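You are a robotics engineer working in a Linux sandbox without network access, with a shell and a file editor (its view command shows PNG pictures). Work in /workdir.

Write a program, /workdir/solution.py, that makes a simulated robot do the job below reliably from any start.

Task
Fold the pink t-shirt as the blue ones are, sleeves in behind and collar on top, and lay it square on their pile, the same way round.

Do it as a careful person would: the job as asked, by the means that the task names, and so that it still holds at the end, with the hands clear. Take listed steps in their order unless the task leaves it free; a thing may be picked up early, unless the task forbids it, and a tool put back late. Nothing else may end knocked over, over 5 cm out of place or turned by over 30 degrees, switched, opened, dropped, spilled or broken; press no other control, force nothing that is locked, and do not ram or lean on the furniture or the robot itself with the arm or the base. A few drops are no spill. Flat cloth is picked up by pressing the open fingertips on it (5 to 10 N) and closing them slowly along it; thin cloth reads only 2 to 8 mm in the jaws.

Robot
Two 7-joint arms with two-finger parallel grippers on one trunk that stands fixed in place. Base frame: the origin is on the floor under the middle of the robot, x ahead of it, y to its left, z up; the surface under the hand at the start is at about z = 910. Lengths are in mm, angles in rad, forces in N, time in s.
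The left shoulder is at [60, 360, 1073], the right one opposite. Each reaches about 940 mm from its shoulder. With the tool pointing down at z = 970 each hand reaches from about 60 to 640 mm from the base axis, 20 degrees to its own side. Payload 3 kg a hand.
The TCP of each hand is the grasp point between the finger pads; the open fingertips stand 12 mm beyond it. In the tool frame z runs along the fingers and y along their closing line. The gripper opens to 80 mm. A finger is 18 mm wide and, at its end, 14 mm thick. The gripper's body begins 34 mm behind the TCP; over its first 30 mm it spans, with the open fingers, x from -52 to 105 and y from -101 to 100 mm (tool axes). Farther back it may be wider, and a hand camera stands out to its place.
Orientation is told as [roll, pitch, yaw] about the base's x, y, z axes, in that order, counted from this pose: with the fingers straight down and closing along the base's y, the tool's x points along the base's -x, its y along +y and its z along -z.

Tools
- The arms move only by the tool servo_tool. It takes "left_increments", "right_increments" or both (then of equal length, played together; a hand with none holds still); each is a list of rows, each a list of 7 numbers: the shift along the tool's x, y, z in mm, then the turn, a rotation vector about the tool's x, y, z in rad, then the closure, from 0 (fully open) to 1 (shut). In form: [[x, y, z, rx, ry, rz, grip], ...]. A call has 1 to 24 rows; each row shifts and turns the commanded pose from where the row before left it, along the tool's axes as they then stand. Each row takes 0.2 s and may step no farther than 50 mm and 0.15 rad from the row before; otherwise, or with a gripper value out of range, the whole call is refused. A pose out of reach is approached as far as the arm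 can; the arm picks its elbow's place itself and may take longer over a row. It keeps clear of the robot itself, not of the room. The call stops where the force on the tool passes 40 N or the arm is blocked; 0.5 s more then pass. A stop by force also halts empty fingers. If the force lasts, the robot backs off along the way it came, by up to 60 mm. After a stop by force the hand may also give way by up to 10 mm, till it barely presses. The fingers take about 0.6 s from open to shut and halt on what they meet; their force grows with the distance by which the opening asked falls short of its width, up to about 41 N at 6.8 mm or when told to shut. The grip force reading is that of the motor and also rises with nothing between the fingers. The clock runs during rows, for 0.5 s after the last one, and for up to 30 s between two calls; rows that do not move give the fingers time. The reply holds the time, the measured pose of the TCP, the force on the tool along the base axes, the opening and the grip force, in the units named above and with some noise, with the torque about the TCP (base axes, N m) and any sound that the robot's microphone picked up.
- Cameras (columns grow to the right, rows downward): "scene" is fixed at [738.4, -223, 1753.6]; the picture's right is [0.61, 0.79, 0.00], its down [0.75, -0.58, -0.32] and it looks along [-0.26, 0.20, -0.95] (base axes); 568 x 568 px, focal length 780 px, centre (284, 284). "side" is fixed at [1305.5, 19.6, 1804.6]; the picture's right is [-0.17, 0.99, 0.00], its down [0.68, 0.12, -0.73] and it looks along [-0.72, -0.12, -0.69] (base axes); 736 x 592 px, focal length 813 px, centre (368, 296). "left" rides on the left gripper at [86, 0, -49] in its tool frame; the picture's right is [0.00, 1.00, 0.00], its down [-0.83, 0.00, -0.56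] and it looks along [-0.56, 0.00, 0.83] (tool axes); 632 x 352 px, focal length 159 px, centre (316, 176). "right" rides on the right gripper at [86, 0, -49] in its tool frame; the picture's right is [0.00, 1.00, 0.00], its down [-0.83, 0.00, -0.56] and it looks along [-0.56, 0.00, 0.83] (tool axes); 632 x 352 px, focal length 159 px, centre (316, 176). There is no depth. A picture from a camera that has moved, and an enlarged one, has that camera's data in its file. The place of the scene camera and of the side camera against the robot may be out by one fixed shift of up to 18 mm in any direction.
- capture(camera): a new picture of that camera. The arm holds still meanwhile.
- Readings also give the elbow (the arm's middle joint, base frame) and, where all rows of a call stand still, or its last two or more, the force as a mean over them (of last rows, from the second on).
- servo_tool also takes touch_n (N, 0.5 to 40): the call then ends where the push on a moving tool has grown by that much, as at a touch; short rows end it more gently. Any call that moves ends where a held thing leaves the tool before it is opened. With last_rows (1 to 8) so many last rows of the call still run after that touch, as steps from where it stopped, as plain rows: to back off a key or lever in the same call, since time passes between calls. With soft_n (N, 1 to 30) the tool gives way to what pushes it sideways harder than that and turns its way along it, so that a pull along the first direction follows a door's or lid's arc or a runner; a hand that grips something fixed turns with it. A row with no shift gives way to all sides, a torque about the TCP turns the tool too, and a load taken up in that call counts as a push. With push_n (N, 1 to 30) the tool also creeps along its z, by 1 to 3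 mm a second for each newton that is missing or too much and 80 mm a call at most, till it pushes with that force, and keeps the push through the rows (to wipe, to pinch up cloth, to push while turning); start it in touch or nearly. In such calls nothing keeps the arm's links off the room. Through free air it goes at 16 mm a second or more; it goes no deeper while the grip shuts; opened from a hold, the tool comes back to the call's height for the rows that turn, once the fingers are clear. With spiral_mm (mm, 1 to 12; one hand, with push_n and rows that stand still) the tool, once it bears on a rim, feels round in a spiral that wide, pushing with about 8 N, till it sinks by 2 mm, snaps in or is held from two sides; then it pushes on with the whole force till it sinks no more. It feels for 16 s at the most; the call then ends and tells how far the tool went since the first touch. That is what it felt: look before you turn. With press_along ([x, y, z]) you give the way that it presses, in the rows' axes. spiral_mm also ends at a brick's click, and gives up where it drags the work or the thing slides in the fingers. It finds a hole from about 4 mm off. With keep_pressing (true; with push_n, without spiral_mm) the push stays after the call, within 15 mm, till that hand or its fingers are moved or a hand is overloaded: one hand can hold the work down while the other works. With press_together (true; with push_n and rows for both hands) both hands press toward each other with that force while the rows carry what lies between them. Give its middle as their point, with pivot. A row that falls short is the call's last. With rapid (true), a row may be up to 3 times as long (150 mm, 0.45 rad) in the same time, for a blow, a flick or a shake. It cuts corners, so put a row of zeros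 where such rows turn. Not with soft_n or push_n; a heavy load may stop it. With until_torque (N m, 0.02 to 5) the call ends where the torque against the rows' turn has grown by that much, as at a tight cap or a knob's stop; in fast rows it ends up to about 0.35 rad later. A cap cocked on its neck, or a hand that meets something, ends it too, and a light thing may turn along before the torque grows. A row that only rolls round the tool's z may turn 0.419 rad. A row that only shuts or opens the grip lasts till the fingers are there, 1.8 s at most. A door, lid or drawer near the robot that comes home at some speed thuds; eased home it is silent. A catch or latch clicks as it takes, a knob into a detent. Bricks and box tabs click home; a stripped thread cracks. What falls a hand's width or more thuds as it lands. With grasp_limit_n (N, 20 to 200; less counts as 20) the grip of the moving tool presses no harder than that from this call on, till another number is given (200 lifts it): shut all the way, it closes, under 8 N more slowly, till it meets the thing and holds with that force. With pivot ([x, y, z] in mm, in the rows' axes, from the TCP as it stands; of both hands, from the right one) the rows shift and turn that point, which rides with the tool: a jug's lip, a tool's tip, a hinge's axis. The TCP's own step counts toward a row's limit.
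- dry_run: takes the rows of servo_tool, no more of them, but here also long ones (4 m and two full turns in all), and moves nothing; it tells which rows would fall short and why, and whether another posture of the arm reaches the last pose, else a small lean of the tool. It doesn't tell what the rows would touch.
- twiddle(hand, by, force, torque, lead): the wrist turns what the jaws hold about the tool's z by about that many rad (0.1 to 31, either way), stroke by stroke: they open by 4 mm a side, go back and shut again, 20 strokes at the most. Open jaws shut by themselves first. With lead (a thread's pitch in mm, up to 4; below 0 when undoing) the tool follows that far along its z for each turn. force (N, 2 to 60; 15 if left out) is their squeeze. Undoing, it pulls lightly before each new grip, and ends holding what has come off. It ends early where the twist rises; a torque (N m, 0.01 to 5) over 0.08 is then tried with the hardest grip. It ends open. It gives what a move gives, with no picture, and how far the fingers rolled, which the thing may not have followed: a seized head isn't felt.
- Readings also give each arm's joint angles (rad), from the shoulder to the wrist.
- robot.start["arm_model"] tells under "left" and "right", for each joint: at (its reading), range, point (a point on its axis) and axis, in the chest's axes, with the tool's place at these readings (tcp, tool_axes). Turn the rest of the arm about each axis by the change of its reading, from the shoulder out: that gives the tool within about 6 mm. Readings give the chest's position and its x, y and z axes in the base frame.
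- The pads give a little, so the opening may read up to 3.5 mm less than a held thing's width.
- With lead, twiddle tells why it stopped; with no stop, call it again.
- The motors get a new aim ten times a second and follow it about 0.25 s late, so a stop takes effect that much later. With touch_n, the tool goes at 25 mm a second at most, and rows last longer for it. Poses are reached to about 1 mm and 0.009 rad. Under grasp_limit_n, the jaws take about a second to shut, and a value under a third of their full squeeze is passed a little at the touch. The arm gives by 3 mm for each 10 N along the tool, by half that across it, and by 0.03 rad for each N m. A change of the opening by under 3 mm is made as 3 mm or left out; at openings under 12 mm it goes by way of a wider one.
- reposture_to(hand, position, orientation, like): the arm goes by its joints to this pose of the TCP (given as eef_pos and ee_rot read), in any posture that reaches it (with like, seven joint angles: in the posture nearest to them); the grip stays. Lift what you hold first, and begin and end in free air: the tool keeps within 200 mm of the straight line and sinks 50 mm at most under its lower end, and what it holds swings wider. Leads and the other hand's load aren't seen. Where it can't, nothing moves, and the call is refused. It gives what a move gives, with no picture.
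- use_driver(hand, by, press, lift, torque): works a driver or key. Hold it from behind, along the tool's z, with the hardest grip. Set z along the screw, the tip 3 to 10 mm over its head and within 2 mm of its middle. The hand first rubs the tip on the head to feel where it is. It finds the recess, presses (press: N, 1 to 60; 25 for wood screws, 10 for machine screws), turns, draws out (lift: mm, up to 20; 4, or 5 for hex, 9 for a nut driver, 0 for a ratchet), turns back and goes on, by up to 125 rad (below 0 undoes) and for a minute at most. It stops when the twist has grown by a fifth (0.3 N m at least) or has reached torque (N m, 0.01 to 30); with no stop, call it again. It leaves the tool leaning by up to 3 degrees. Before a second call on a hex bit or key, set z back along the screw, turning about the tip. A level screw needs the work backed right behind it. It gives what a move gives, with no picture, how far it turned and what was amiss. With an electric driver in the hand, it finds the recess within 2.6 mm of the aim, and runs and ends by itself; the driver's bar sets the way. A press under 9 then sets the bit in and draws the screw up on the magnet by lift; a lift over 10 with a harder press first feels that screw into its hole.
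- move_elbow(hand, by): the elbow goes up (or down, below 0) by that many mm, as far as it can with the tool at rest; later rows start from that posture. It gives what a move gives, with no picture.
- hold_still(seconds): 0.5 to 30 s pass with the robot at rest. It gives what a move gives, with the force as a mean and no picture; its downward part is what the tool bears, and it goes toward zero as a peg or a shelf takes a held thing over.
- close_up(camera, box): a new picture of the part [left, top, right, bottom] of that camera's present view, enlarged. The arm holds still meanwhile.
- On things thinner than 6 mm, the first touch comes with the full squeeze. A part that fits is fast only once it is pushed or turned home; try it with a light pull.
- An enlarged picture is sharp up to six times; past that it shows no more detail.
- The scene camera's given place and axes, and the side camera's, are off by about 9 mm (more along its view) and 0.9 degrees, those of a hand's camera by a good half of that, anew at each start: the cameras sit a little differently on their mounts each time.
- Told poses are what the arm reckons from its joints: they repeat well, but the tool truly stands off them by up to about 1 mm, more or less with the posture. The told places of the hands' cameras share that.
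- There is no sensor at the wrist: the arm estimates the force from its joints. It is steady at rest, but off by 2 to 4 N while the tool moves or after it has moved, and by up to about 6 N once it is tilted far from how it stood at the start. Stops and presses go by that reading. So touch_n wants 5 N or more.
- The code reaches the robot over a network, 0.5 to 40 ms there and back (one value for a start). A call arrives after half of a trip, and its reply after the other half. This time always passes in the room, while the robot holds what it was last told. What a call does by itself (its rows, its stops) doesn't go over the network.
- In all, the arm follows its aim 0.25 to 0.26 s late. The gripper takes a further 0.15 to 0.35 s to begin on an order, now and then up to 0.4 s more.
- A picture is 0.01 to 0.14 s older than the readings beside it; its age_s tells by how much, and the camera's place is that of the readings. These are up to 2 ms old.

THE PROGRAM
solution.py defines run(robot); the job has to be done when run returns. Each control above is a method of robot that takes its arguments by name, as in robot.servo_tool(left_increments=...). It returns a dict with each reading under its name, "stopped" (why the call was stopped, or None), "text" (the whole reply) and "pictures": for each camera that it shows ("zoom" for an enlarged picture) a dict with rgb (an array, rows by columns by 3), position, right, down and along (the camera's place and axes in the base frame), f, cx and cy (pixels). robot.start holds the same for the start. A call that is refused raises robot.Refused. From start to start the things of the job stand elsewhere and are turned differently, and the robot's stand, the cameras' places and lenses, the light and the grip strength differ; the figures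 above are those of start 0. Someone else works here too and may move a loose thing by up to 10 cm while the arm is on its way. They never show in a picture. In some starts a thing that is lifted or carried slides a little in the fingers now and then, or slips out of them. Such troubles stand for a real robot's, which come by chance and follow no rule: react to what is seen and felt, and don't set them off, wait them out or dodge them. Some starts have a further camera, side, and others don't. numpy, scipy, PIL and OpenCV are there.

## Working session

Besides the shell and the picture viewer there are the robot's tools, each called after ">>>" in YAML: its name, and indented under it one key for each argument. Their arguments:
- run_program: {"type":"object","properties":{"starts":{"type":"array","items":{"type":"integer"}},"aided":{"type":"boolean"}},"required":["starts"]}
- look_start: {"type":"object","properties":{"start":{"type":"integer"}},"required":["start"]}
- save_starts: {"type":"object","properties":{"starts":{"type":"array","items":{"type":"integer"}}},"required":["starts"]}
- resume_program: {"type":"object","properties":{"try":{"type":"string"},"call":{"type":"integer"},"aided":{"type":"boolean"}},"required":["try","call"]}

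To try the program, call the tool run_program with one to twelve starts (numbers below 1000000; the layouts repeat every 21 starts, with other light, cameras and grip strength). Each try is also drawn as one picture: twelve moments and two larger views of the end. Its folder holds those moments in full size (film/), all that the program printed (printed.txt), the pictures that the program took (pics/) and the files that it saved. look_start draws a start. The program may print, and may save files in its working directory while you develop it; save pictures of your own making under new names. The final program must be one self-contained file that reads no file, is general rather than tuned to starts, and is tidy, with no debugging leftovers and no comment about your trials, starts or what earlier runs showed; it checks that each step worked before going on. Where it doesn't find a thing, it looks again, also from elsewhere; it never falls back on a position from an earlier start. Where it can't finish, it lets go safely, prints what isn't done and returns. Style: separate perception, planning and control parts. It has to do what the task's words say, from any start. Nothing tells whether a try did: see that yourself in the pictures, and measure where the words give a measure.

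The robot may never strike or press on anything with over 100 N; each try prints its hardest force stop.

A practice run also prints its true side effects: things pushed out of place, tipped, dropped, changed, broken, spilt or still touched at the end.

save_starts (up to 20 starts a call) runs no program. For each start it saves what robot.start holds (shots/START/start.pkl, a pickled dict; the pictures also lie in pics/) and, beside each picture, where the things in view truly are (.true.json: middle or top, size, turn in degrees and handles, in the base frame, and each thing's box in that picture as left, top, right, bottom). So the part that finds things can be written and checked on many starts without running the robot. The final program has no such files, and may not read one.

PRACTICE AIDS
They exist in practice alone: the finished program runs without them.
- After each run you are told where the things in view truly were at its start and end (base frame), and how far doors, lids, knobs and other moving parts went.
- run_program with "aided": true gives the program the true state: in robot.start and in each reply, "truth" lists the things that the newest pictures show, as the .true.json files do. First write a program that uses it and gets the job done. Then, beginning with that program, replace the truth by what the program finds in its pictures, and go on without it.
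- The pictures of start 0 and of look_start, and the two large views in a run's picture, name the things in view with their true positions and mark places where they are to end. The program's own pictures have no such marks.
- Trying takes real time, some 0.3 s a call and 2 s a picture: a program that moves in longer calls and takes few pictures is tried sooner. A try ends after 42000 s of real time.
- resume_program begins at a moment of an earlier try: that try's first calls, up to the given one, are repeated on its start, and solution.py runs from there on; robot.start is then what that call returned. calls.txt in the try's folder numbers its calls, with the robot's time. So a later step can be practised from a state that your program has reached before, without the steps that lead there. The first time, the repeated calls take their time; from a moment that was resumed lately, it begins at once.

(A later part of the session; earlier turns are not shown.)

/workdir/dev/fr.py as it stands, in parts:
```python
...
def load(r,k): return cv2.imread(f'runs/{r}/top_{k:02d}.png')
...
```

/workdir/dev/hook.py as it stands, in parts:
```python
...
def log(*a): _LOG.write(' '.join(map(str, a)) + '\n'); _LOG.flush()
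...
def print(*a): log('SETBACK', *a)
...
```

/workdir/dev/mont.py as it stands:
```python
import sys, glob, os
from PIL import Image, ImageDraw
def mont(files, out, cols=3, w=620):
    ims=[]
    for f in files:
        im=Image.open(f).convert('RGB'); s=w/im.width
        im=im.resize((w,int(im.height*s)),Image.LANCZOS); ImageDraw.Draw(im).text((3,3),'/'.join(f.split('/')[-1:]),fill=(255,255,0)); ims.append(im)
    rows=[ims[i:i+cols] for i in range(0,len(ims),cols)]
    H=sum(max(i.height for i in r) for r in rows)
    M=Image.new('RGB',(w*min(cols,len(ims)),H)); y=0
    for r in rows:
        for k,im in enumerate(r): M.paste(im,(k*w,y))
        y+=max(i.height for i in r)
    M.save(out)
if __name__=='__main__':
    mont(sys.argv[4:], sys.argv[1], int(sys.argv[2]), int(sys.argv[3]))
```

>>> run_program:
  starts: [7,12,13,14,15,16,17,19,4,1,18,8]
  aided: true

```text
start 7: the program ran to its end; ended at 647 s after 378 calls; force stops 0; side effects: none; picture: runs/018_start7/film.png
truly, at the start (base frame, mm): pink t-shirt middle [701.0, -110.0, 944.0], its own corners (two of the hem, then the upper outer ends) [[638.0, -120.0, 912.0], [693.0, -106.0, 911.0], [752.0, -197.0, 911.0], [645.0, -47.0, 911.0]], the middle of its top edge [792.0, -111.0, 911.0], 20% lying open; folded blue t-shirt middle [471.0, 148.0, 941.0], turned -85.0 degrees; folded blue t-shirt middle [483.0, 156.0, 920.0], turned -87.0 degrees
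truly, at the end (base frame, mm): pink t-shirt middle [573.0, -253.0, 933.0], its own corners (two of the hem, then the upper outer ends) [[548.0, -101.0, 913.0], [506.0, -211.0, 925.0], [578.0, -408.0, 915.0], [582.0, -151.0, 911.0]], the middle of its top edge [551.0, -333.0, 911.0], 26% lying open; folded blue t-shirt middle [462.0, 155.0, 941.0], turned -86.0 degrees; folded blue t-shirt middle [477.0, 160.0, 920.0], turned -87.0 degrees

start 12: the program ran to its end; ended at 223 s after 145 calls; force stops 0; side effects: none; picture: runs/018_start12/film.png
truly, at the start (base frame, mm): pink t-shirt middle [700.0, -55.0, 944.0], its own corners (two of the hem, then the upper outer ends) [[637.0, -44.0, 912.0], [694.0, -48.0, 911.0], [720.0, -154.0, 911.0], [668.0, 23.0, 911.0]], the middle of its top edge [786.0, -85.0, 911.0], 20% lying open; folded blue t-shirt middle [468.0, 181.0, 941.0], turned -89.0 degrees; folded blue t-shirt middle [478.0, 185.0, 920.0], turned -91.0 degrees
truly, at the end (base frame, mm): pink t-shirt middle [461.0, 183.0, 968.0], its own corners (two of the hem, then the upper outer ends) [[531.0, 234.0, 970.0], [520.0, 147.0, 962.0], [483.0, 185.0, 967.0], [498.0, 255.0, 971.0]], the middle of its top edge [583.0, 187.0, 941.0], 29% lying open; folded blue t-shirt middle [464.0, 181.0, 941.0], turned -89.0 degrees; folded blue t-shirt middle [474.0, 185.0, 920.0], turned -92.0 degrees

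start 13: the program ran to its end; ended at 479 s after 286 calls; force stops 0; side effects: child tee on the floor; picture: runs/018_start13/film.png
truly, at the start (base frame, mm): pink t-shirt middle [621.0, -148.0, 944.0], its own corners (two of the hem, then the upper outer ends) [[559.0, -165.0, 912.0], [612.0, -145.0, 911.0], [681.0, -230.0, 911.0], [559.0, -92.0, 911.0]], the middle of its top edge [711.0, -139.0, 911.0], 20% lying open; folded blue t-shirt middle [516.0, 101.0, 941.0], turned -83.0 degrees; folded blue t-shirt middle [527.0, 111.0, 920.0], turned -85.0 degrees
truly, at the end (base frame, mm): pink t-shirt middle [234.0, 50.0, 52.0], its own corners (two of the hem, then the upper outer ends) [[285.0, 77.0, 2.0], [222.0, 81.0, 11.0], [229.0, -8.0, 64.0], [288.0, 116.0, 57.0]], the middle of its top edge [225.0, 93.0, 79.0], 17% lying open; folded blue t-shirt middle [507.0, 118.0, 941.0], turned -88.0 degrees; folded blue t-shirt middle [515.0, 123.0, 920.0], turned -92.0 degrees

start 14: the program ran to its end; ended at 258 s after 160 calls; force stops 0; side effects: none; picture: runs/018_start14/film.png
truly, at the start (base frame, mm): pink t-shirt middle [678.0, -72.0, 944.0], its own corners (two of the hem, then the upper outer ends) [[614.0, -74.0, 912.0], [670.0, -66.0, 911.0], [717.0, -165.0, 911.0], [630.0, -2.0, 911.0]], the middle of its top edge [768.0, -84.0, 911.0], 20% lying open; folded blue t-shirt middle [418.0, 215.0, 941.0], turned -89.0 degrees; folded blue t-shirt middle [428.0, 219.0, 920.0], turned -91.0 degrees
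truly, at the end (base frame, mm): pink t-shirt middle [405.0, 219.0, 966.0], its own corners (two of the hem, then the upper outer ends) [[485.0, 287.0, 959.0], [450.0, 153.0, 960.0], [457.0, 163.0, 956.0], [442.0, 209.0, 973.0]], the middle of its top edge [525.0, 244.0, 952.0], 30% lying open; folded blue t-shirt middle [412.0, 215.0, 941.0], turned -89.0 degrees; folded blue t-shirt middle [422.0, 219.0, 920.0], turned -91.0 degrees

start 15: the program ran to its end; ended at 628 s after 370 calls; force stops 1, the hardest at 48 N; side effects: none; picture: runs/018_start15/film.png
truly, at the start (base frame, mm): pink t-shirt middle [668.0, -75.0, 944.0], its own corners (two of the hem, then the upper outer ends) [[605.0, -84.0, 912.0], [660.0, -70.0, 911.0], [718.0, -163.0, 911.0], [614.0, -11.0, 911.0]], the middle of its top edge [759.0, -78.0, 911.0], 20% lying open; folded blue t-shirt middle [454.0, 205.0, 941.0], turned -85.0 degrees; folded blue t-shirt middle [466.0, 212.0, 920.0], turned -88.0 degrees
truly, at the end (base frame, mm): pink t-shirt middle [424.0, -111.0, 924.0], its own corners (two of the hem, then the upper outer ends) [[498.0, -270.0, 912.0], [512.0, -327.0, 915.0], [383.0, -79.0, 911.0], [388.0, -27.0, 916.0]], the middle of its top edge [349.0, 66.0, 924.0], 37% lying open; folded blue t-shirt middle [436.0, 219.0, 941.0], turned -92.0 degrees; folded blue t-shirt middle [451.0, 220.0, 920.0], turned -96.0 degrees

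start 16: the program ran to its end; ended at 728 s after 438 calls; force stops 4, the hardest at 73 N; side effects: none; picture: runs/018_start16/film.png
truly, at the start (base frame, mm): pink t-shirt middle [662.0, 26.0, 944.0], its own corners (two of the hem, then the upper outer ends) [[600.0, 14.0, 912.0], [654.0, 30.0, 911.0], [716.0, -60.0, 911.0], [605.0, 87.0, 911.0]], the middle of its top edge [753.0, 27.0, 911.0], 20% lying open; folded blue t-shirt middle [464.0, 305.0, 941.0], turned -91.0 degrees; folded blue t-shirt middle [474.0, 308.0, 920.0], turned -93.0 degrees
truly, at the end (base frame, mm): pink t-shirt middle [465.0, 342.0, 966.0], its own corners (two of the hem, then the upper outer ends) [[544.0, 392.0, 962.0], [516.0, 271.0, 957.0], [508.0, 338.0, 957.0], [519.0, 309.0, 964.0]], the middle of its top edge [584.0, 315.0, 949.0], 30% lying open; folded blue t-shirt middle [470.0, 341.0, 941.0], turned -99.0 degrees; folded blue t-shirt middle [479.0, 335.0, 920.0], turned -103.0 degrees

start 17: the program ran to its end; ended at 223 s after 143 calls; force stops 0; side effects: none; picture: runs/018_start17/film.png
truly, at the start (base frame, mm): pink t-shirt middle [610.0, -28.0, 944.0], its own corners (two of the hem, then the upper outer ends) [[550.0, -50.0, 912.0], [601.0, -25.0, 911.0], [676.0, -104.0, 911.0], [543.0, 23.0, 911.0]], the middle of its top edge [699.0, -12.0, 911.0], 20% lying open; folded blue t-shirt middle [458.0, 255.0, 941.0], turned -92.0 degrees; folded blue t-shirt middle [468.0, 256.0, 920.0], turned -95.0 degrees
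truly, at the end (base frame, mm): pink t-shirt middle [437.0, 257.0, 968.0], its own corners (two of the hem, then the upper outer ends) [[532.0, 313.0, 959.0], [511.0, 224.0, 953.0], [493.0, 204.0, 973.0], [453.0, 243.0, 986.0]], the middle of its top edge [544.0, 257.0, 953.0], 27% lying open; folded blue t-shirt middle [452.0, 254.0, 941.0], turned -92.0 degrees; folded blue t-shirt middle [462.0, 255.0, 920.0], turned -95.0 degrees

start 19: the program ran to its end; ended at 221 s after 139 calls; force stops 0; side effects: none; picture: runs/018_start19/film.png
truly, at the start (base frame, mm): pink t-shirt middle [626.0, -71.0, 944.0], its own corners (two of the hem, then the upper outer ends) [[563.0, -61.0, 912.0], [620.0, -64.0, 911.0], [647.0, -170.0, 911.0], [594.0, 6.0, 911.0]], the middle of its top edge [712.0, -101.0, 911.0], 20% lying open; folded blue t-shirt middle [458.0, 195.0, 941.0], turned -88.0 degrees; folded blue t-shirt middle [469.0, 200.0, 920.0], turned -90.0 degrees
truly, at the end (base frame, mm): pink t-shirt middle [447.0, 192.0, 968.0], its own corners (two of the hem, then the upper outer ends) [[528.0, 247.0, 956.0], [504.0, 146.0, 962.0], [455.0, 148.0, 982.0], [485.0, 241.0, 975.0]], the middle of its top edge [570.0, 197.0, 947.0], 29% lying open; folded blue t-shirt middle [453.0, 195.0, 941.0], turned -88.0 degrees; folded blue t-shirt middle [464.0, 200.0, 920.0], turned -90.0 degrees

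start 4: the program ran to its end; ended at 249 s after 152 calls; force stops 0; side effects: none; picture: runs/018_start4/film.png
truly, at the start (base frame, mm): pink t-shirt middle [570.0, -149.0, 944.0], its own corners (two of the hem, then the upper outer ends) [[507.0, -141.0, 912.0], [563.0, -142.0, 911.0], [594.0, -247.0, 911.0], [534.0, -73.0, 911.0]], the middle of its top edge [657.0, -176.0, 911.0], 20% lying open; folded blue t-shirt middle [501.0, 103.0, 941.0], turned -87.0 degrees; folded blue t-shirt middle [512.0, 108.0, 920.0], turned -90.0 degrees
truly, at the end (base frame, mm): pink t-shirt middle [485.0, 109.0, 967.0], its own corners (two of the hem, then the upper outer ends) [[550.0, 158.0, 956.0], [556.0, 60.0, 959.0], [490.0, 113.0, 967.0], [516.0, 187.0, 976.0]], the middle of its top edge [602.0, 116.0, 953.0], 28% lying open; folded blue t-shirt middle [498.0, 102.0, 941.0], turned -87.0 degrees; folded blue t-shirt middle [509.0, 108.0, 920.0], turned -90.0 degrees

start 1: the program ran to its end; ended at 223 s after 145 calls; force stops 0; side effects: none; picture: runs/018_start1/film.png
truly, at the start (base frame, mm): pink t-shirt middle [603.0, -62.0, 944.0], its own corners (two of the hem, then the upper outer ends) [[543.0, -40.0, 912.0], [598.0, -54.0, 911.0], [605.0, -163.0, 911.0], [585.0, 20.0, 911.0]], the middle of its top edge [682.0, -107.0, 911.0], 20% lying open; folded blue t-shirt middle [429.0, 201.0, 941.0], turned -96.0 degrees; folded blue t-shirt middle [439.0, 198.0, 920.0], turned -99.0 degrees
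truly, at the end (base frame, mm): pink t-shirt middle [414.0, 203.0, 966.0], its own corners (two of the hem, then the upper outer ends) [[514.0, 263.0, 962.0], [485.0, 151.0, 961.0], [448.0, 123.0, 970.0], [436.0, 209.0, 965.0]], the middle of its top edge [528.0, 196.0, 953.0], 29% lying open; folded blue t-shirt middle [429.0, 201.0, 941.0], turned -96.0 degrees; folded blue t-shirt middle [439.0, 198.0, 920.0], turned -99.0 degrees

start 18: the program ran to its end; ended at 235 s after 147 calls; force stops 0; side effects: none; picture: runs/018_start18/film.png
truly, at the start (base frame, mm): pink t-shirt middle [717.0, -72.0, 944.0], its own corners (two of the hem, then the upper outer ends) [[655.0, -60.0, 912.0], [711.0, -65.0, 911.0], [736.0, -171.0, 911.0], [686.0, 6.0, 911.0]], the middle of its top edge [802.0, -103.0, 911.0], 20% lying open; folded blue t-shirt middle [536.0, 206.0, 941.0], turned -87.0 degrees; folded blue t-shirt middle [547.0, 212.0, 920.0], turned -90.0 degrees
truly, at the end (base frame, mm): pink t-shirt middle [519.0, 205.0, 967.0], its own corners (two of the hem, then the upper outer ends) [[594.0, 266.0, 958.0], [592.0, 163.0, 963.0], [549.0, 158.0, 979.0], [559.0, 234.0, 958.0]], the middle of its top edge [633.0, 213.0, 953.0], 28% lying open; folded blue t-shirt middle [530.0, 206.0, 941.0], turned -87.0 degrees; folded blue t-shirt middle [541.0, 211.0, 920.0], turned -90.0 degrees

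start 8: the program ran to its end; ended at 258 s after 159 calls; force stops 0; side effects: none; picture: runs/018_start8/film.png
truly, at the start (base frame, mm): pink t-shirt middle [681.0, -118.0, 944.0], its own corners (two of the hem, then the upper outer ends) [[621.0, -141.0, 912.0], [671.0, -116.0, 911.0], [748.0, -194.0, 911.0], [613.0, -68.0, 911.0]], the middle of its top edge [770.0, -101.0, 911.0], 20% lying open; folded blue t-shirt middle [542.0, 153.0, 941.0], turned -92.0 degrees; folded blue t-shirt middle [552.0, 155.0, 920.0], turned -95.0 degrees
truly, at the end (base frame, mm): pink t-shirt middle [519.0, 155.0, 966.0], its own corners (two of the hem, then the upper outer ends) [[592.0, 232.0, 960.0], [592.0, 81.0, 954.0], [546.0, 169.0, 956.0], [581.0, 133.0, 964.0]], the middle of its top edge [634.0, 146.0, 954.0], 30% lying open; folded blue t-shirt middle [535.0, 154.0, 941.0], turned -92.0 degrees; folded blue t-shirt middle [545.0, 155.0, 920.0], turned -94.0 degrees
```

```bash
cd /workdir && for s in 7 12 13 14 15 16 17 19 4 1 18 8; do echo "== $s"; grep -E "VARIANT|SETBACK|LENGTH|PILE|STILL False|Trace" runs/018_start$s/log.txt | cut -c1-190; done
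```

```text
== 7
VARIANT 7 {}
LENGTH 234.8483893352174
PILE [-3.   1.5] 0.015 None
SETBACK Starting over: the shirt lies on the pile, but it is creased.
STILL False 0.0 0.0
STILL False 0.0 0.0
SETBACK Looking again: the fingers closed on nothing.
STILL False 0.0 0.0
STILL False 0.0 0.0
SETBACK Looking again: the fingers closed on nothing.
SETBACK Looking again: the fingers closed on nothing.
SETBACK Not done: the pink t-shirt could not be spread out.
== 12
VARIANT 12 {'SLEEVE_PULL': 35}
LENGTH 236.8697987648904
PILE [0.9 2. ] -0.466 None
SETBACK The pink t-shirt is folded and lies on the pile.
== 13
VARIANT 13 {'FLING_FIRST': True}
STILL False 0.01 0.0
LENGTH 233.47459501769353
PILE [ 1.9 -2.3] 0.023 None
SETBACK Starting over: the shirt lies on the pile, but it is creased.
STILL False 0.0 0.0
STILL False 0.0 0.0
SETBACK Looking again: the fingers closed on nothing.
SETBACK Looking again: a move fell short.
SETBACK Looking again: a move fell short.
SETBACK Not done: the pink t-shirt was not found.
== 14
VARIANT 14 {'DRAG_STEP': 145, 'HEM_LAYS': {True: [(20, 490), (40, 360), (110, 240), (190, 140)], False: [(-20, 420), (70, 320), (160, 220), (240, 140)]}}
LENGTH 238.9362463850959
PILE [ 1.3 -1. ] -0.14 None
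SETBACK The pink t-shirt is folded and lies on the pile.
== 15
VARIANT 15 {'DRAG_STEP': 145, 'HEM_LAYS': {True: [(20, 490), (40, 360), (110, 240), (190, 140)], False: [(-20, 420), (70, 320), (160, 220), (240, 140)]}, 'SLEEVE_PULL': 35}
LENGTH 240.8950978704649
PILE [ 1.5 -0.1] -0.524 None
SETBACK Starting over: the shirt lies on the pile, but its collar is not on top in the middle and it is creased.
SETBACK Looking again: a move was stopped: stopped in row 3 (left hand): the force on the tool passed its limit at 48 N (the readings are from after the stop); the commanded pose is now the 
STILL False 0.0 0.0
STILL False 0.26 0.0
SETBACK Looking again: the fingers closed on nothing.
SETBACK Not done: the pink t-shirt could not be spread out.
== 16
VARIANT 16 {'FLING_FIRST': True, 'SLEEVE_PULL': 35}
LENGTH 235.94232971613093
PILE [-0.1  0.5] -0.103 None
SETBACK Starting over: the shirt lies on the pile, but it is creased.
SETBACK Looking again: a move was stopped: stopped in row 3 (left hand): the force on the tool passed its limit at 49 N (the readings are from after the stop); the commanded pose is now the 
STILL False 0.11 0.0
STILL False 0.0 0.0
SETBACK Looking again: the fingers closed on nothing.
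STILL False 0.17 0.0
STILL False 0.0 0.0
SETBACK Looking again: the fingers closed on nothing.
SETBACK Starting over: a move was stopped: stopped in row 1 (left hand): the force on the tool passed its limit at 73 N (the readings are from after the stop); the commanded pose is now the 
SETBACK Looking again: a move was stopped: stopped in row 3 (right hand): the force on the tool passed its limit at 40 N (the readings are from after the stop); the commanded pose is now the
SETBACK Looking again: the fingers closed on nothing.
SETBACK Letting go where the hands are: a move was stopped: stopped in row 2 (right hand): the force on the tool passed its limit at 40 N (the readings are from after the stop); the commande
LENGTH 237.08265065660856
PILE [ 0.9 -1.3] -0.106 None
SETBACK The pink t-shirt is folded and lies on the pile.
== 17
VARIANT 17 {'DRAG_STEP': 145, 'HEM_LAYS': {True: [(20, 490), (40, 360), (110, 240), (190, 140)], False: [(-20, 420), (70, 320), (160, 220), (240, 140)]}, 'SLEEVE_PULL': 15}
LENGTH 235.59964354570195
PILE [ 3.  -0.4] -0.225 None
SETBACK The pink t-shirt is folded and lies on the pile.
== 19
VARIANT 19 {'SLEEVE_PULL': 15}
LENGTH 237.82981965881694
PILE [2.3 0.5] -0.525 None
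SETBACK The pink t-shirt is folded and lies on the pile.
== 4
VARIANT 4 {'DRAG_STEP': 145, 'HEM_LAYS': {True: [(20, 490), (40, 360), (110, 240), (190, 140)], False: [(-20, 420), (70, 320), (160, 220), (240, 140)]}}
LENGTH 237.67300790307178
PILE [3.3 0.3] 0.01 None
SETBACK The pink t-shirt is folded and lies on the pile.
== 1
VARIANT 1 {}
LENGTH 232.66879536562357
PILE [0.5 0.2] 0.01 None
SETBACK The pink t-shirt is folded and lies on the pile.
== 18
VARIANT 18 {}
LENGTH 233.50399091711694
PILE [1.1 2.1] -0.012 None
SETBACK The pink t-shirt is folded and lies on the pile.
== 8
VARIANT 8 {'FLING_FIRST': True}
LENGTH 239.93243308771287
PILE [-0.4 -0.3] 0.022 None
SETBACK The pink t-shirt is folded and lies on the pile.
```

```bash
cd /workdir && cat dev/end.py dev/fin.py dev/seq.py dev/fr.py dev/sum.sh
```

```text
"""end.py RUN COLS SCALE [starts]: last top view in the pile's frame (collar up), with the pile's true box"""
import sys,pickle,glob,re
exec(''.join(open(f'src/{n}.py').read() for n in('0_head','1_perception')))
run,cols,sc=sys.argv[1],int(sys.argv[2]),float(sys.argv[3]); o=[]
ds=[f'runs/{run}_start{s}' for s in sys.argv[4:]] or sorted(glob.glob(f'runs/{run}_start*'),key=lambda d:int(d.split('start')[1]))
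for d in ds:
    f=sorted(glob.glob(d+'/top_*.png'))[-1]; p=pickle.load(open(f[:-4]+'.pkl','rb')); F=Frame(*p['pile'][:2])
    U,V=np.meshgrid(np.arange(150,-150,-sc),np.arange(170,-160,-sc)); P=to_pixels(F.world(np.dstack([V,U]))).astype('f4')
    w=cv2.remap(cv2.imread(f),P[...,0],P[...,1],1); px=lambda v,u:(int((150-u)/sc),int((170-v)/sc))
    for a in(1,-1):
        for b in(1,-1):
            x,y=px(114.5*a,94.5*b); cv2.line(w,(x,y),(x+15*b,y),(0,255,0),1); cv2.line(w,(x,y),(x,y+15*a),(0,255,0),1)
    t=[t for t in p['truth'] or [] if 'pink' in t['name']]
    if t:
        for nm,q in zip('HHSSN',t[0].get('own_corners',t[0].get('corners'))+[t[0]['neck']]): cv2.putText(w,f'{nm}',px(*F.local(q[:2])),0,.35,(0,255,255))
    cv2.putText(w,d[5:].replace('_start','s')+(f" top {t[0]['top_z']:.0f}" if t else ''),(2,12),0,.45,(0,255,255)); o.append(w)
o+=[o[0]*0]*(-len(o)%cols); cv2.imwrite('tmp/a.png',np.vstack([np.hstack(o[k:k+cols]) for k in range(0,len(o),cols)]))
"""fin.py RUN..: final packet measures (pile frame moved as the truth says)"""
import sys,pickle,glob
exec(''.join(open(f'src/{n}.py').read() for n in('0_head','1_perception')))
for run in sys.argv[1:]:
  for d in sorted(glob.glob(f'runs/{run}_start*'),key=lambda d:int(d.split('start')[1])):
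    f=sorted(glob.glob(d+'/top_*.png'))[-1]; p=pickle.load(open(f[:-4]+'.pkl','rb')); P=Packet(Frame(*p['pile'][:2]),*p['pile'][2:4],np.array(p['pile'][4]) if len(p['pile'])>4 else np.array([-48.,0]))
    c=find_cloth(cv2.imread(f)[...,::-1].astype('f4'),pink_pixels)
    if c is None: continue
    k=measure_packet(c,P.frame.heading); b=[t for t in p['truth'] or [] if 'blue' in t['name']]
    T=Frame(np.array(b[0]['centre'][:2]),np.radians(b[0]['yaw']+90)) if b else P.frame
    if not np.isfinite(k.width): print(d,'inf'); continue
    top=[t['top_z'] for t in p['truth'] or [] if 'pink' in t['name']]
    print(d[5:].replace('_start','s'),f'{k.length:.0f}x{k.width:.0f} off',T.local(k.frame.origin).round().astype(int),f'{np.degrees(k.frame.heading-T.heading):.0f}deg pile',P.frame.local(T.origin).round().astype(int),f'out {k.beyond(c.outline).max():.0f} fill {c.area/k.length/k.width:.2f} fl',None if k.flower is None else (k.flower-[k.length/2,0]).round().astype(int),f'cr {creased_share(c,k):.3f}',*top,[x[:12] for x in packet_faults(c,P)])
"""seq.py W COLS SIZE files...  (crops of top views around the pink cloth, heading-up optional)"""
import sys,cv2,numpy as np,pickle,glob
def crop(f,size):
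    im=cv2.imread(f); a=im.astype(int); m=((a[...,2]-a[...,1]>35)&(a[...,0]>a[...,1]+5)).astype('u1')
    n,l,st,c=cv2.connectedComponentsWithStats(m); k=1+np.argmax(st[1:,4]) if n>1 else 0
    cx,cy=st[k,0]+st[k,2]//2,st[k,1]+st[k,3]//2
    try:
        for t in pickle.load(open(f[:-4]+'.pkl','rb'))['truth'] or []:
            if 'pink' in t['name']:
                for nm,q in zip(['H','H','S','S','N'],t['own_corners']+[t['neck']]):
                    u=(int(600-q[1]),int(1150-q[0])); cv2.circle(im,u,3,(0,255,0),-1); cv2.putText(im,nm,u,0,.6,(0,255,255))
    except FileNotFoundError: pass
    return cv2.getRectSubPix(im,(size,size),(float(cx),float(cy)))
if __name__=='__main__':
    w,cols,size=map(int,sys.argv[1:4]); ims=[]
    for f in sys.argv[4:]:
        im=cv2.resize(crop(f,size),(w,w),interpolation=cv2.INTER_AREA) if f!='-' else np.zeros((w,w,3),'u1')
        cv2.putText(im,f.replace('runs/','').replace('top_','').replace('start','s')[:-4],(2,12),0,.42,(0,255,255),1); ims.append(im)
    ims+=[ims[0]*0]*(-len(ims)%cols)
    cv2.imwrite('tmp/a.png',np.vstack([np.hstack(ims[k:k+cols]) for k in range(0,len(ims),cols)]))
"""fr.py COLS SCALE run:flatK:k,k,k ... views in the frame of the flat shirt of view flatK"""
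import sys,pickle,re
exec(''.join(open(f'src/{n}.py').read() for n in('0_head','1_perception')))
import os; HW=int(os.environ.get("HW",260))
def load(r,k): return cv2.imread(f'runs/{r}/top_{k:02d}.png')
def frame_of(r,k):
    c=find_cloth(load(r,k)[...,::-1].astype('f4'),pink_pixels); return ShirtFit(c).frame
def flat_index(r): return [int(l.split()[1]) for l in open(f'runs/{r}/log.txt') if l.startswith('LOOK') and 'flat True' in l][0]
if __name__=='__main__':
    cols,sc=int(sys.argv[1]),float(sys.argv[2]); o=[]
    for a in sys.argv[3:]:
        r,ks=a.split(':'); r=r.replace('s','_start'); k0=flat_index(r); F=frame_of(r,k0)
        pts=[(int(l.split('[')[0]),np.array(eval(m)[:2],float),l.split('[')[1].split(']')[0]) for l in open(f'runs/{r}/log.txt') if re.match(r'\d+\[.*(pinch|carry)',l) for m,w in re.findall(r'\|[lr] (\[[^]]*\]) F\[[^]]*\] ([\d.]+)',l) if float(w)<25]
        for d in map(int,ks.split(',')):
            k=k0+d; U,V=np.meshgrid(np.arange(HW,-HW,-sc),np.arange(460,-50,-sc)); im=load(r,k)
            if im is None: o.append(np.zeros(U.shape+(3,),'u1')); continue
            P=to_pixels(F.world(np.dstack([V,U]))).astype('f4'); w=cv2.remap(cv2.GaussianBlur(im,(0,0),.4*sc),P[...,0],P[...,1],1); px=lambda v,u:(int((HW-u)/sc),int((460-v)/sc))
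            for u in(-93,93): cv2.line(w,px(460,u),px(-50,u),(0,200,0),1)
            for v in(0,223,417): cv2.line(w,px(v,HW),px(v,HW-30),(0,200,0),1); cv2.line(w,px(v,-HW),px(v,30-HW),(0,200,0),1)
            c1=pickle.load(open(f'runs/{r}/top_{k:02d}.pkl','rb'))['call']; c0=pickle.load(open(f'runs/{r}/top_{k-1:02d}.pkl','rb'))['call']
            for n,p,tag in pts:
                if c0<n<c1 and d>0: cv2.circle(w,px(*F.local(p)),3,(0,255,255) if 'pinch' in tag else (255,255,0),-1)
            cv2.putText(w,f'{a.split(":")[0]}+{d}',(2,12),0,.45,(0,255,255)); o.append(w)
    o+=[o[0]*0]*(-len(o)%cols); cv2.imwrite('tmp/a.png',np.vstack([np.hstack(o[k:k+cols]) for k in range(0,len(o),cols)]))
#!/bin/bash
# sum.sh RUN : looks (collar/hem/flat), setbacks
for d in $(ls -d runs/$1_start* | sort -V); do echo "${d#runs/*_start}: $(grep -E "^LOOK|^SETBACK" $d/log.txt | awk '/^LOOK/{printf "%s%s%s ", substr($8,1,1),substr($10,1,1),substr($12,1,1)} /^SETBACK/{printf "[%s] ", substr($0,9,38)}') $(grep -c "out of reach" $d/log.txt) $(head -c 100 $d/printed.txt)"; done
```

```bash
cd /workdir && cat > dev/first.py <<'E'
"""helper: files of the looks taken right after a lay-down"""
import re
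def after_lay(d):
    out=[];flag=False
    for l in open(d+'/log.txt'):
        if l.startswith('PILE'): flag=True
        if l.startswith('LOOK') and flag: out.append(f'{d}/top_{int(l.split()[1]):02d}.png'); flag=False
    return out
E
python3 - <<'E'
import re
s=open('/workdir/dev/end.py').read()
s=s.replace("import sys,pickle,glob,re","import sys,pickle,glob,re\nfrom first import after_lay")
s=s.replace("for d in ds:\n    f=sorted(glob.glob(d+'/top_*.png'))[-1]; p=","for d,f in [(d,f) for d in ds for f in after_lay(d)]:\n    p=")
open('/workdir/dev/end.py','w').write(s)
s=open('/workdir/dev/fin.py').read()
s=s.replace("import sys,pickle,glob","import sys,pickle,glob\nfrom first import after_lay")
s=s.replace("  for d in sorted(glob.glob(f'runs/{run}_start*'),key=lambda d:int(d.split('start')[1])):\n    f=sorted(glob.glob(d+'/top_*.png'))[-1]; p=","  for d,f in [(d,f) for d in sorted(glob.glob(f'runs/{run}_start*'),key=lambda d:int(d.split('start')[1])) for f in after_lay(d)]:\n    p=")
open('/workdir/dev/fin.py','w').write(s)
E
python3 dev/fin.py 018; python3 dev/end.py 018 5 1.0; dev/sum.sh 018 | cut -c1-150
```

```text
018s1 235x194 off [-3  5] 5deg pile [-2  0] out 5 fill 0.93 fl [-150   -1] cr 0.013 988.0 []
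018s4 231x186 off [-3  5] 3deg pile [ 0 -1] out 5 fill 0.95 fl [-142    4] cr 0.015 997.0 []
018s7 226x190 off [2 7] -0deg pile [-6 -3] out 5 fill 0.94 fl [-143    3] cr 0.095 989.0 ['it is crease']
018s8 235x197 off [-5  2] 2deg pile [-5 -1] out 9 fill 0.95 fl [-141   -3] cr 0.024 996.0 []
018s12 233x185 off [ 7 -2] 1deg pile [-3  0] out 6 fill 0.95 fl [-132   -2] cr 0.000 996.0 []
018s13 229x191 off [-2 10] 2deg pile [-3 -2] out 8 fill 0.95 fl [-140    1] cr 0.032 990.0 ['it is crease']
018s14 240x202 off [1 7] 4deg pile [-7 -2] out 3 fill 0.92 fl [-137    6] cr 0.019 990.0 []
018s15 234x204 off [ 3 -2] 4deg pile [-4  1] out 6 fill 0.92 fl [-136   23] cr 0.065 994.0 ['its collar i', 'it is crease']
018s16 240x195 off [-1 11] 4deg pile [-1 -2] out 11 fill 0.87 fl [-151   14] cr 0.054 991.0 ['it is crease']
018s16 238x191 off [5 3] -1deg pile [-5 -2] out 6 fill 0.95 fl [-141    0] cr 0.017 991.0 []
018s17 222x187 off [-8  7] 4deg pile [-4 -2] out 3 fill 0.95 fl [-139   -6] cr 0.010 993.0 []
018s18 227x192 off [-1  0] 1deg pile [-4  1] out 3 fill 0.93 fl [-146    2] cr 0.009 989.0 []
018s19 232x188 off [ 3 -5] -0deg pile [-5  1] out 3 fill 0.95 fl [-137    6] cr 0.016 994.0 []
1: FFF TFF TTF TTT TFF TFF TFF FFF TFF [The pink t-shirt is folded and lies on]  0 
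4: FFF TFF TFF FTF TTT TFF TFF TFF TFF TFF [The pink t-shirt is folded and lies on]  0 
7: FFF TFF TFF FTF TTT TFF TFF FFF TFF [Starting over: the shirt lies on the p] TFF [Looking again: the fingers closed on n] TFF [Looking again: the f
8: FFF TFF TFF FTF TTT TFF TFF TFF TFF FFF FFF [The pink t-shirt is folded and lies on]  0 
12: FFF TFF TFF TTF TTT TFF TFF TFF TFF [The pink t-shirt is folded and lies on]  0 
13: FFF TFF TFF FTF FTF TFT TFF TFF TFF TFF [Starting over: the shirt lies on the p] TFF [Looking again: the fingers closed on n] TFF FFF FFF FFF FFF 
14: FFF TFF TFF TTF TTT TFF TFF TFF TFF TFF FFF [The pink t-shirt is folded and lies on]  0 
15: FFF TFF TFF FTF TFT TFF TFF TFF TFF TFF FFF [Starting over: the shirt lies on the p] FFF [Looking again: a move was stopped: sto] TFF [Looking aga
16: FFF TFF FTF TFT TFF TFF TFF TFF FFF [Starting over: the shirt lies on the p] FFF [Looking again: a move was stopped: sto] TFF [Looking again: the 
17: FFF TFF FTF TTT TFF TFF TFF FFF FFF [The pink t-shirt is folded and lies on]  0 
18: FFF TFF TFF FTF TTT TFF TFF FFF TFF [The pink t-shirt is folded and lies on]  0 
19: FFF TFF FTF TTT TFF TFF TFF TFF FFF [The pink t-shirt is folded and lies on]  0 
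```

View /workdir/tmp/a.png

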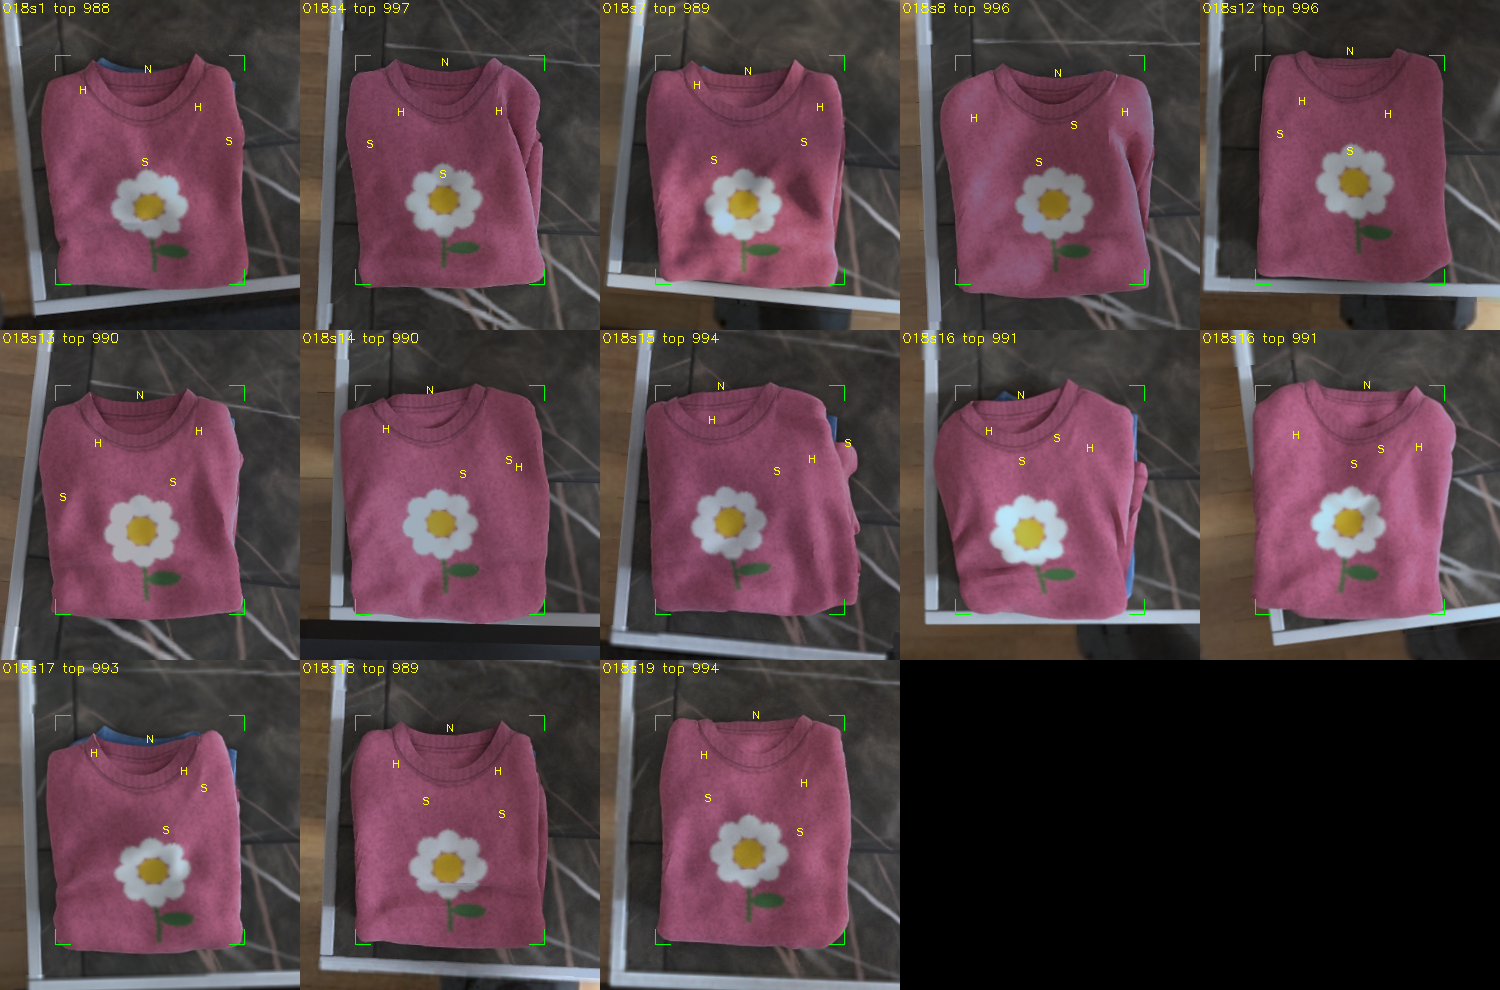

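```bash
cd /workdir && python3 dev/mont.py tmp/b.png 4 480 $(for s in 1 4 7 8 12 13 14 15 16 17 18 19; do echo runs/018_start$s/snap1_r.png; done); HW=150 python3 dev/fr.py 12 1.9 018s1:0,1,2,3 018s4:0,1,2,3,4 018s7:0,1,2,3 018s8:0,1,2,3,4,5 018s12:0,1,2,3 018s13:0,1,2,3 018s14:0,1,2,3,4,5 018s15:0,1,2,3,4,5 018s16:0,1,2,3,4 018s17:0,1,2,3,4 018s18:0,1,2,3 018s19:0,1,2,3,4
```

```text
(no output)
```

View /workdir/tmp/a.png

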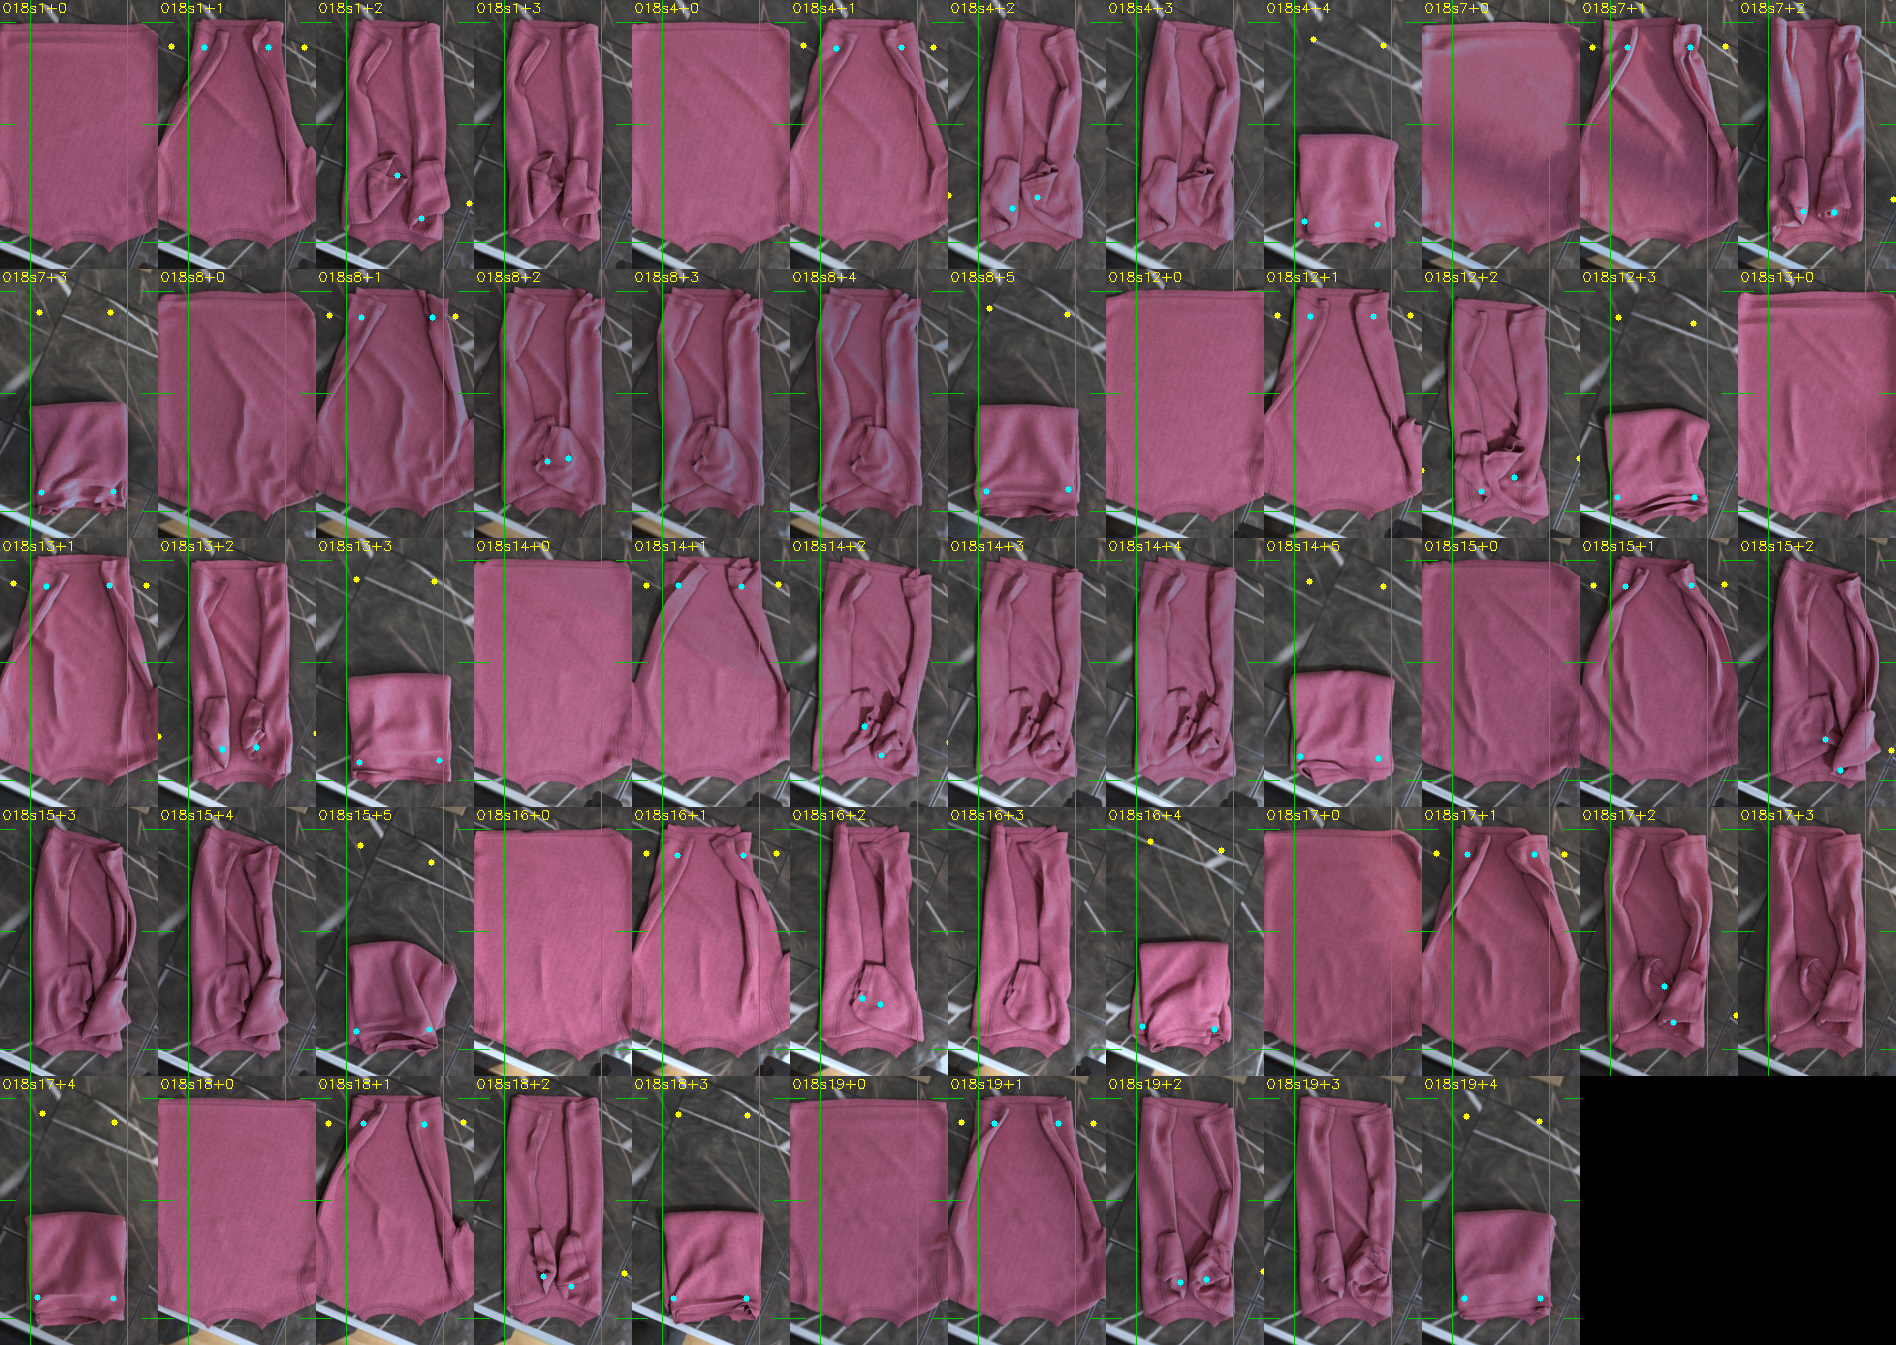

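View /workdir/tmp/b.png

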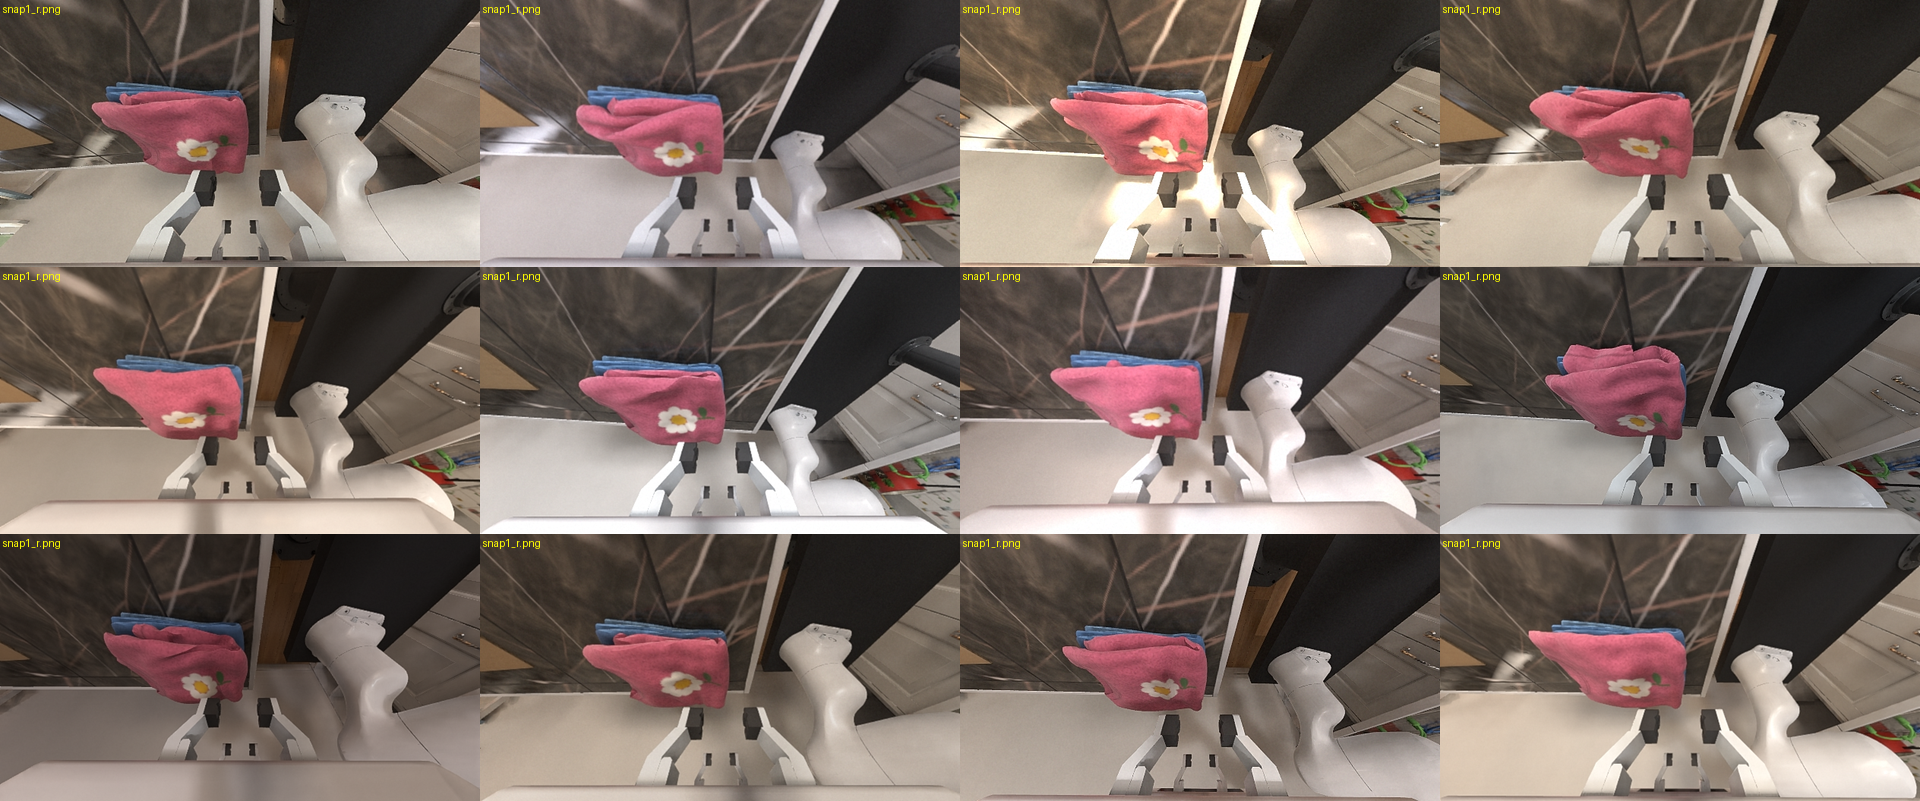

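```bash
cd /workdir && for s in 1 4 7 8 12 13 14 15 16 17 18 19; do echo "$s: $(grep -E '^LOOK' runs/018_start$s/log.txt | head -11 | sed -E 's/.*flat (.).*\(([0-9.]+), ([0-9]+)\.0\)/\1\3/' | tr '\n' ' ')"; done; python3 - <<'E'
import pickle
p=pickle.load(open('/workdir/runs/018_start12/top_09.pkl','rb'))
for t in p['truth']: print({k:v for k,v in t.items()})
E
```

```text
1: F1033 F977 F947 T941 F949 F945 F946 F953 F988 
4: F1033 F975 F973 F944 T943 F943 F948 F948 F954 F997 
7: F1033 F979 F973 F943 T942 F943 F949 F953 F989 F989 F989 
8: F1033 F983 F979 F954 T943 F950 F953 F953 F953 F951 F996 
12: F1033 F978 F975 F963 T938 F944 F948 F964 F996 
13: F1033 F977 F974 F954 F946 T945 F946 F957 F955 F990 F990 
14: F1033 F982 F980 F945 T943 F942 F951 F950 F950 F950 F990 
15: F1033 F981 F978 F949 T940 F948 F948 F949 F949 F963 F994 
16: F1033 F980 F945 T940 F942 F949 F949 F957 F991 F991 F989 
17: F1033 F980 F949 T940 F950 F945 F945 F955 F993 
18: F1033 F980 F977 F948 T940 F945 F948 F951 F989 
19: F1033 F981 F950 T943 F945 F954 F954 F957 F994 
{'name': 'pink t-shirt', 'centre': [461.0, 183.0, 968.0], 'corners': [[366.0, 273.0, 973.0], [373.0, 88.0, 968.0], [580.0, 99.0, 945.0], [584.0, 263.0, 948.0]], 'top_z': 996.0, 'own_corners': [[531.0, 234.0, 970.0], [520.0, 147.0, 962.0], [483.0, 185.0, 967.0], [498.0, 255.0, 971.0]], 'lies_open': 0.29, 'neck': [583.0, 187.0, 941.0]}
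{'name': 'folded blue t-shirt', 'centre': [464.0, 181.0, 941.0], 'size': [189.0, 229.0, 21.0], 'yaw': -89.0, 'tilt': 0, 'foot_top_z': [931.0, 952.0]}
{'name': 'folded blue t-shirt', 'centre': [474.0, 185.0, 920.0], 'size': [189.0, 229.0, 21.0], 'yaw': -92.0, 'tilt': 0, 'foot_top_z': [908.0, 932.0]}
```

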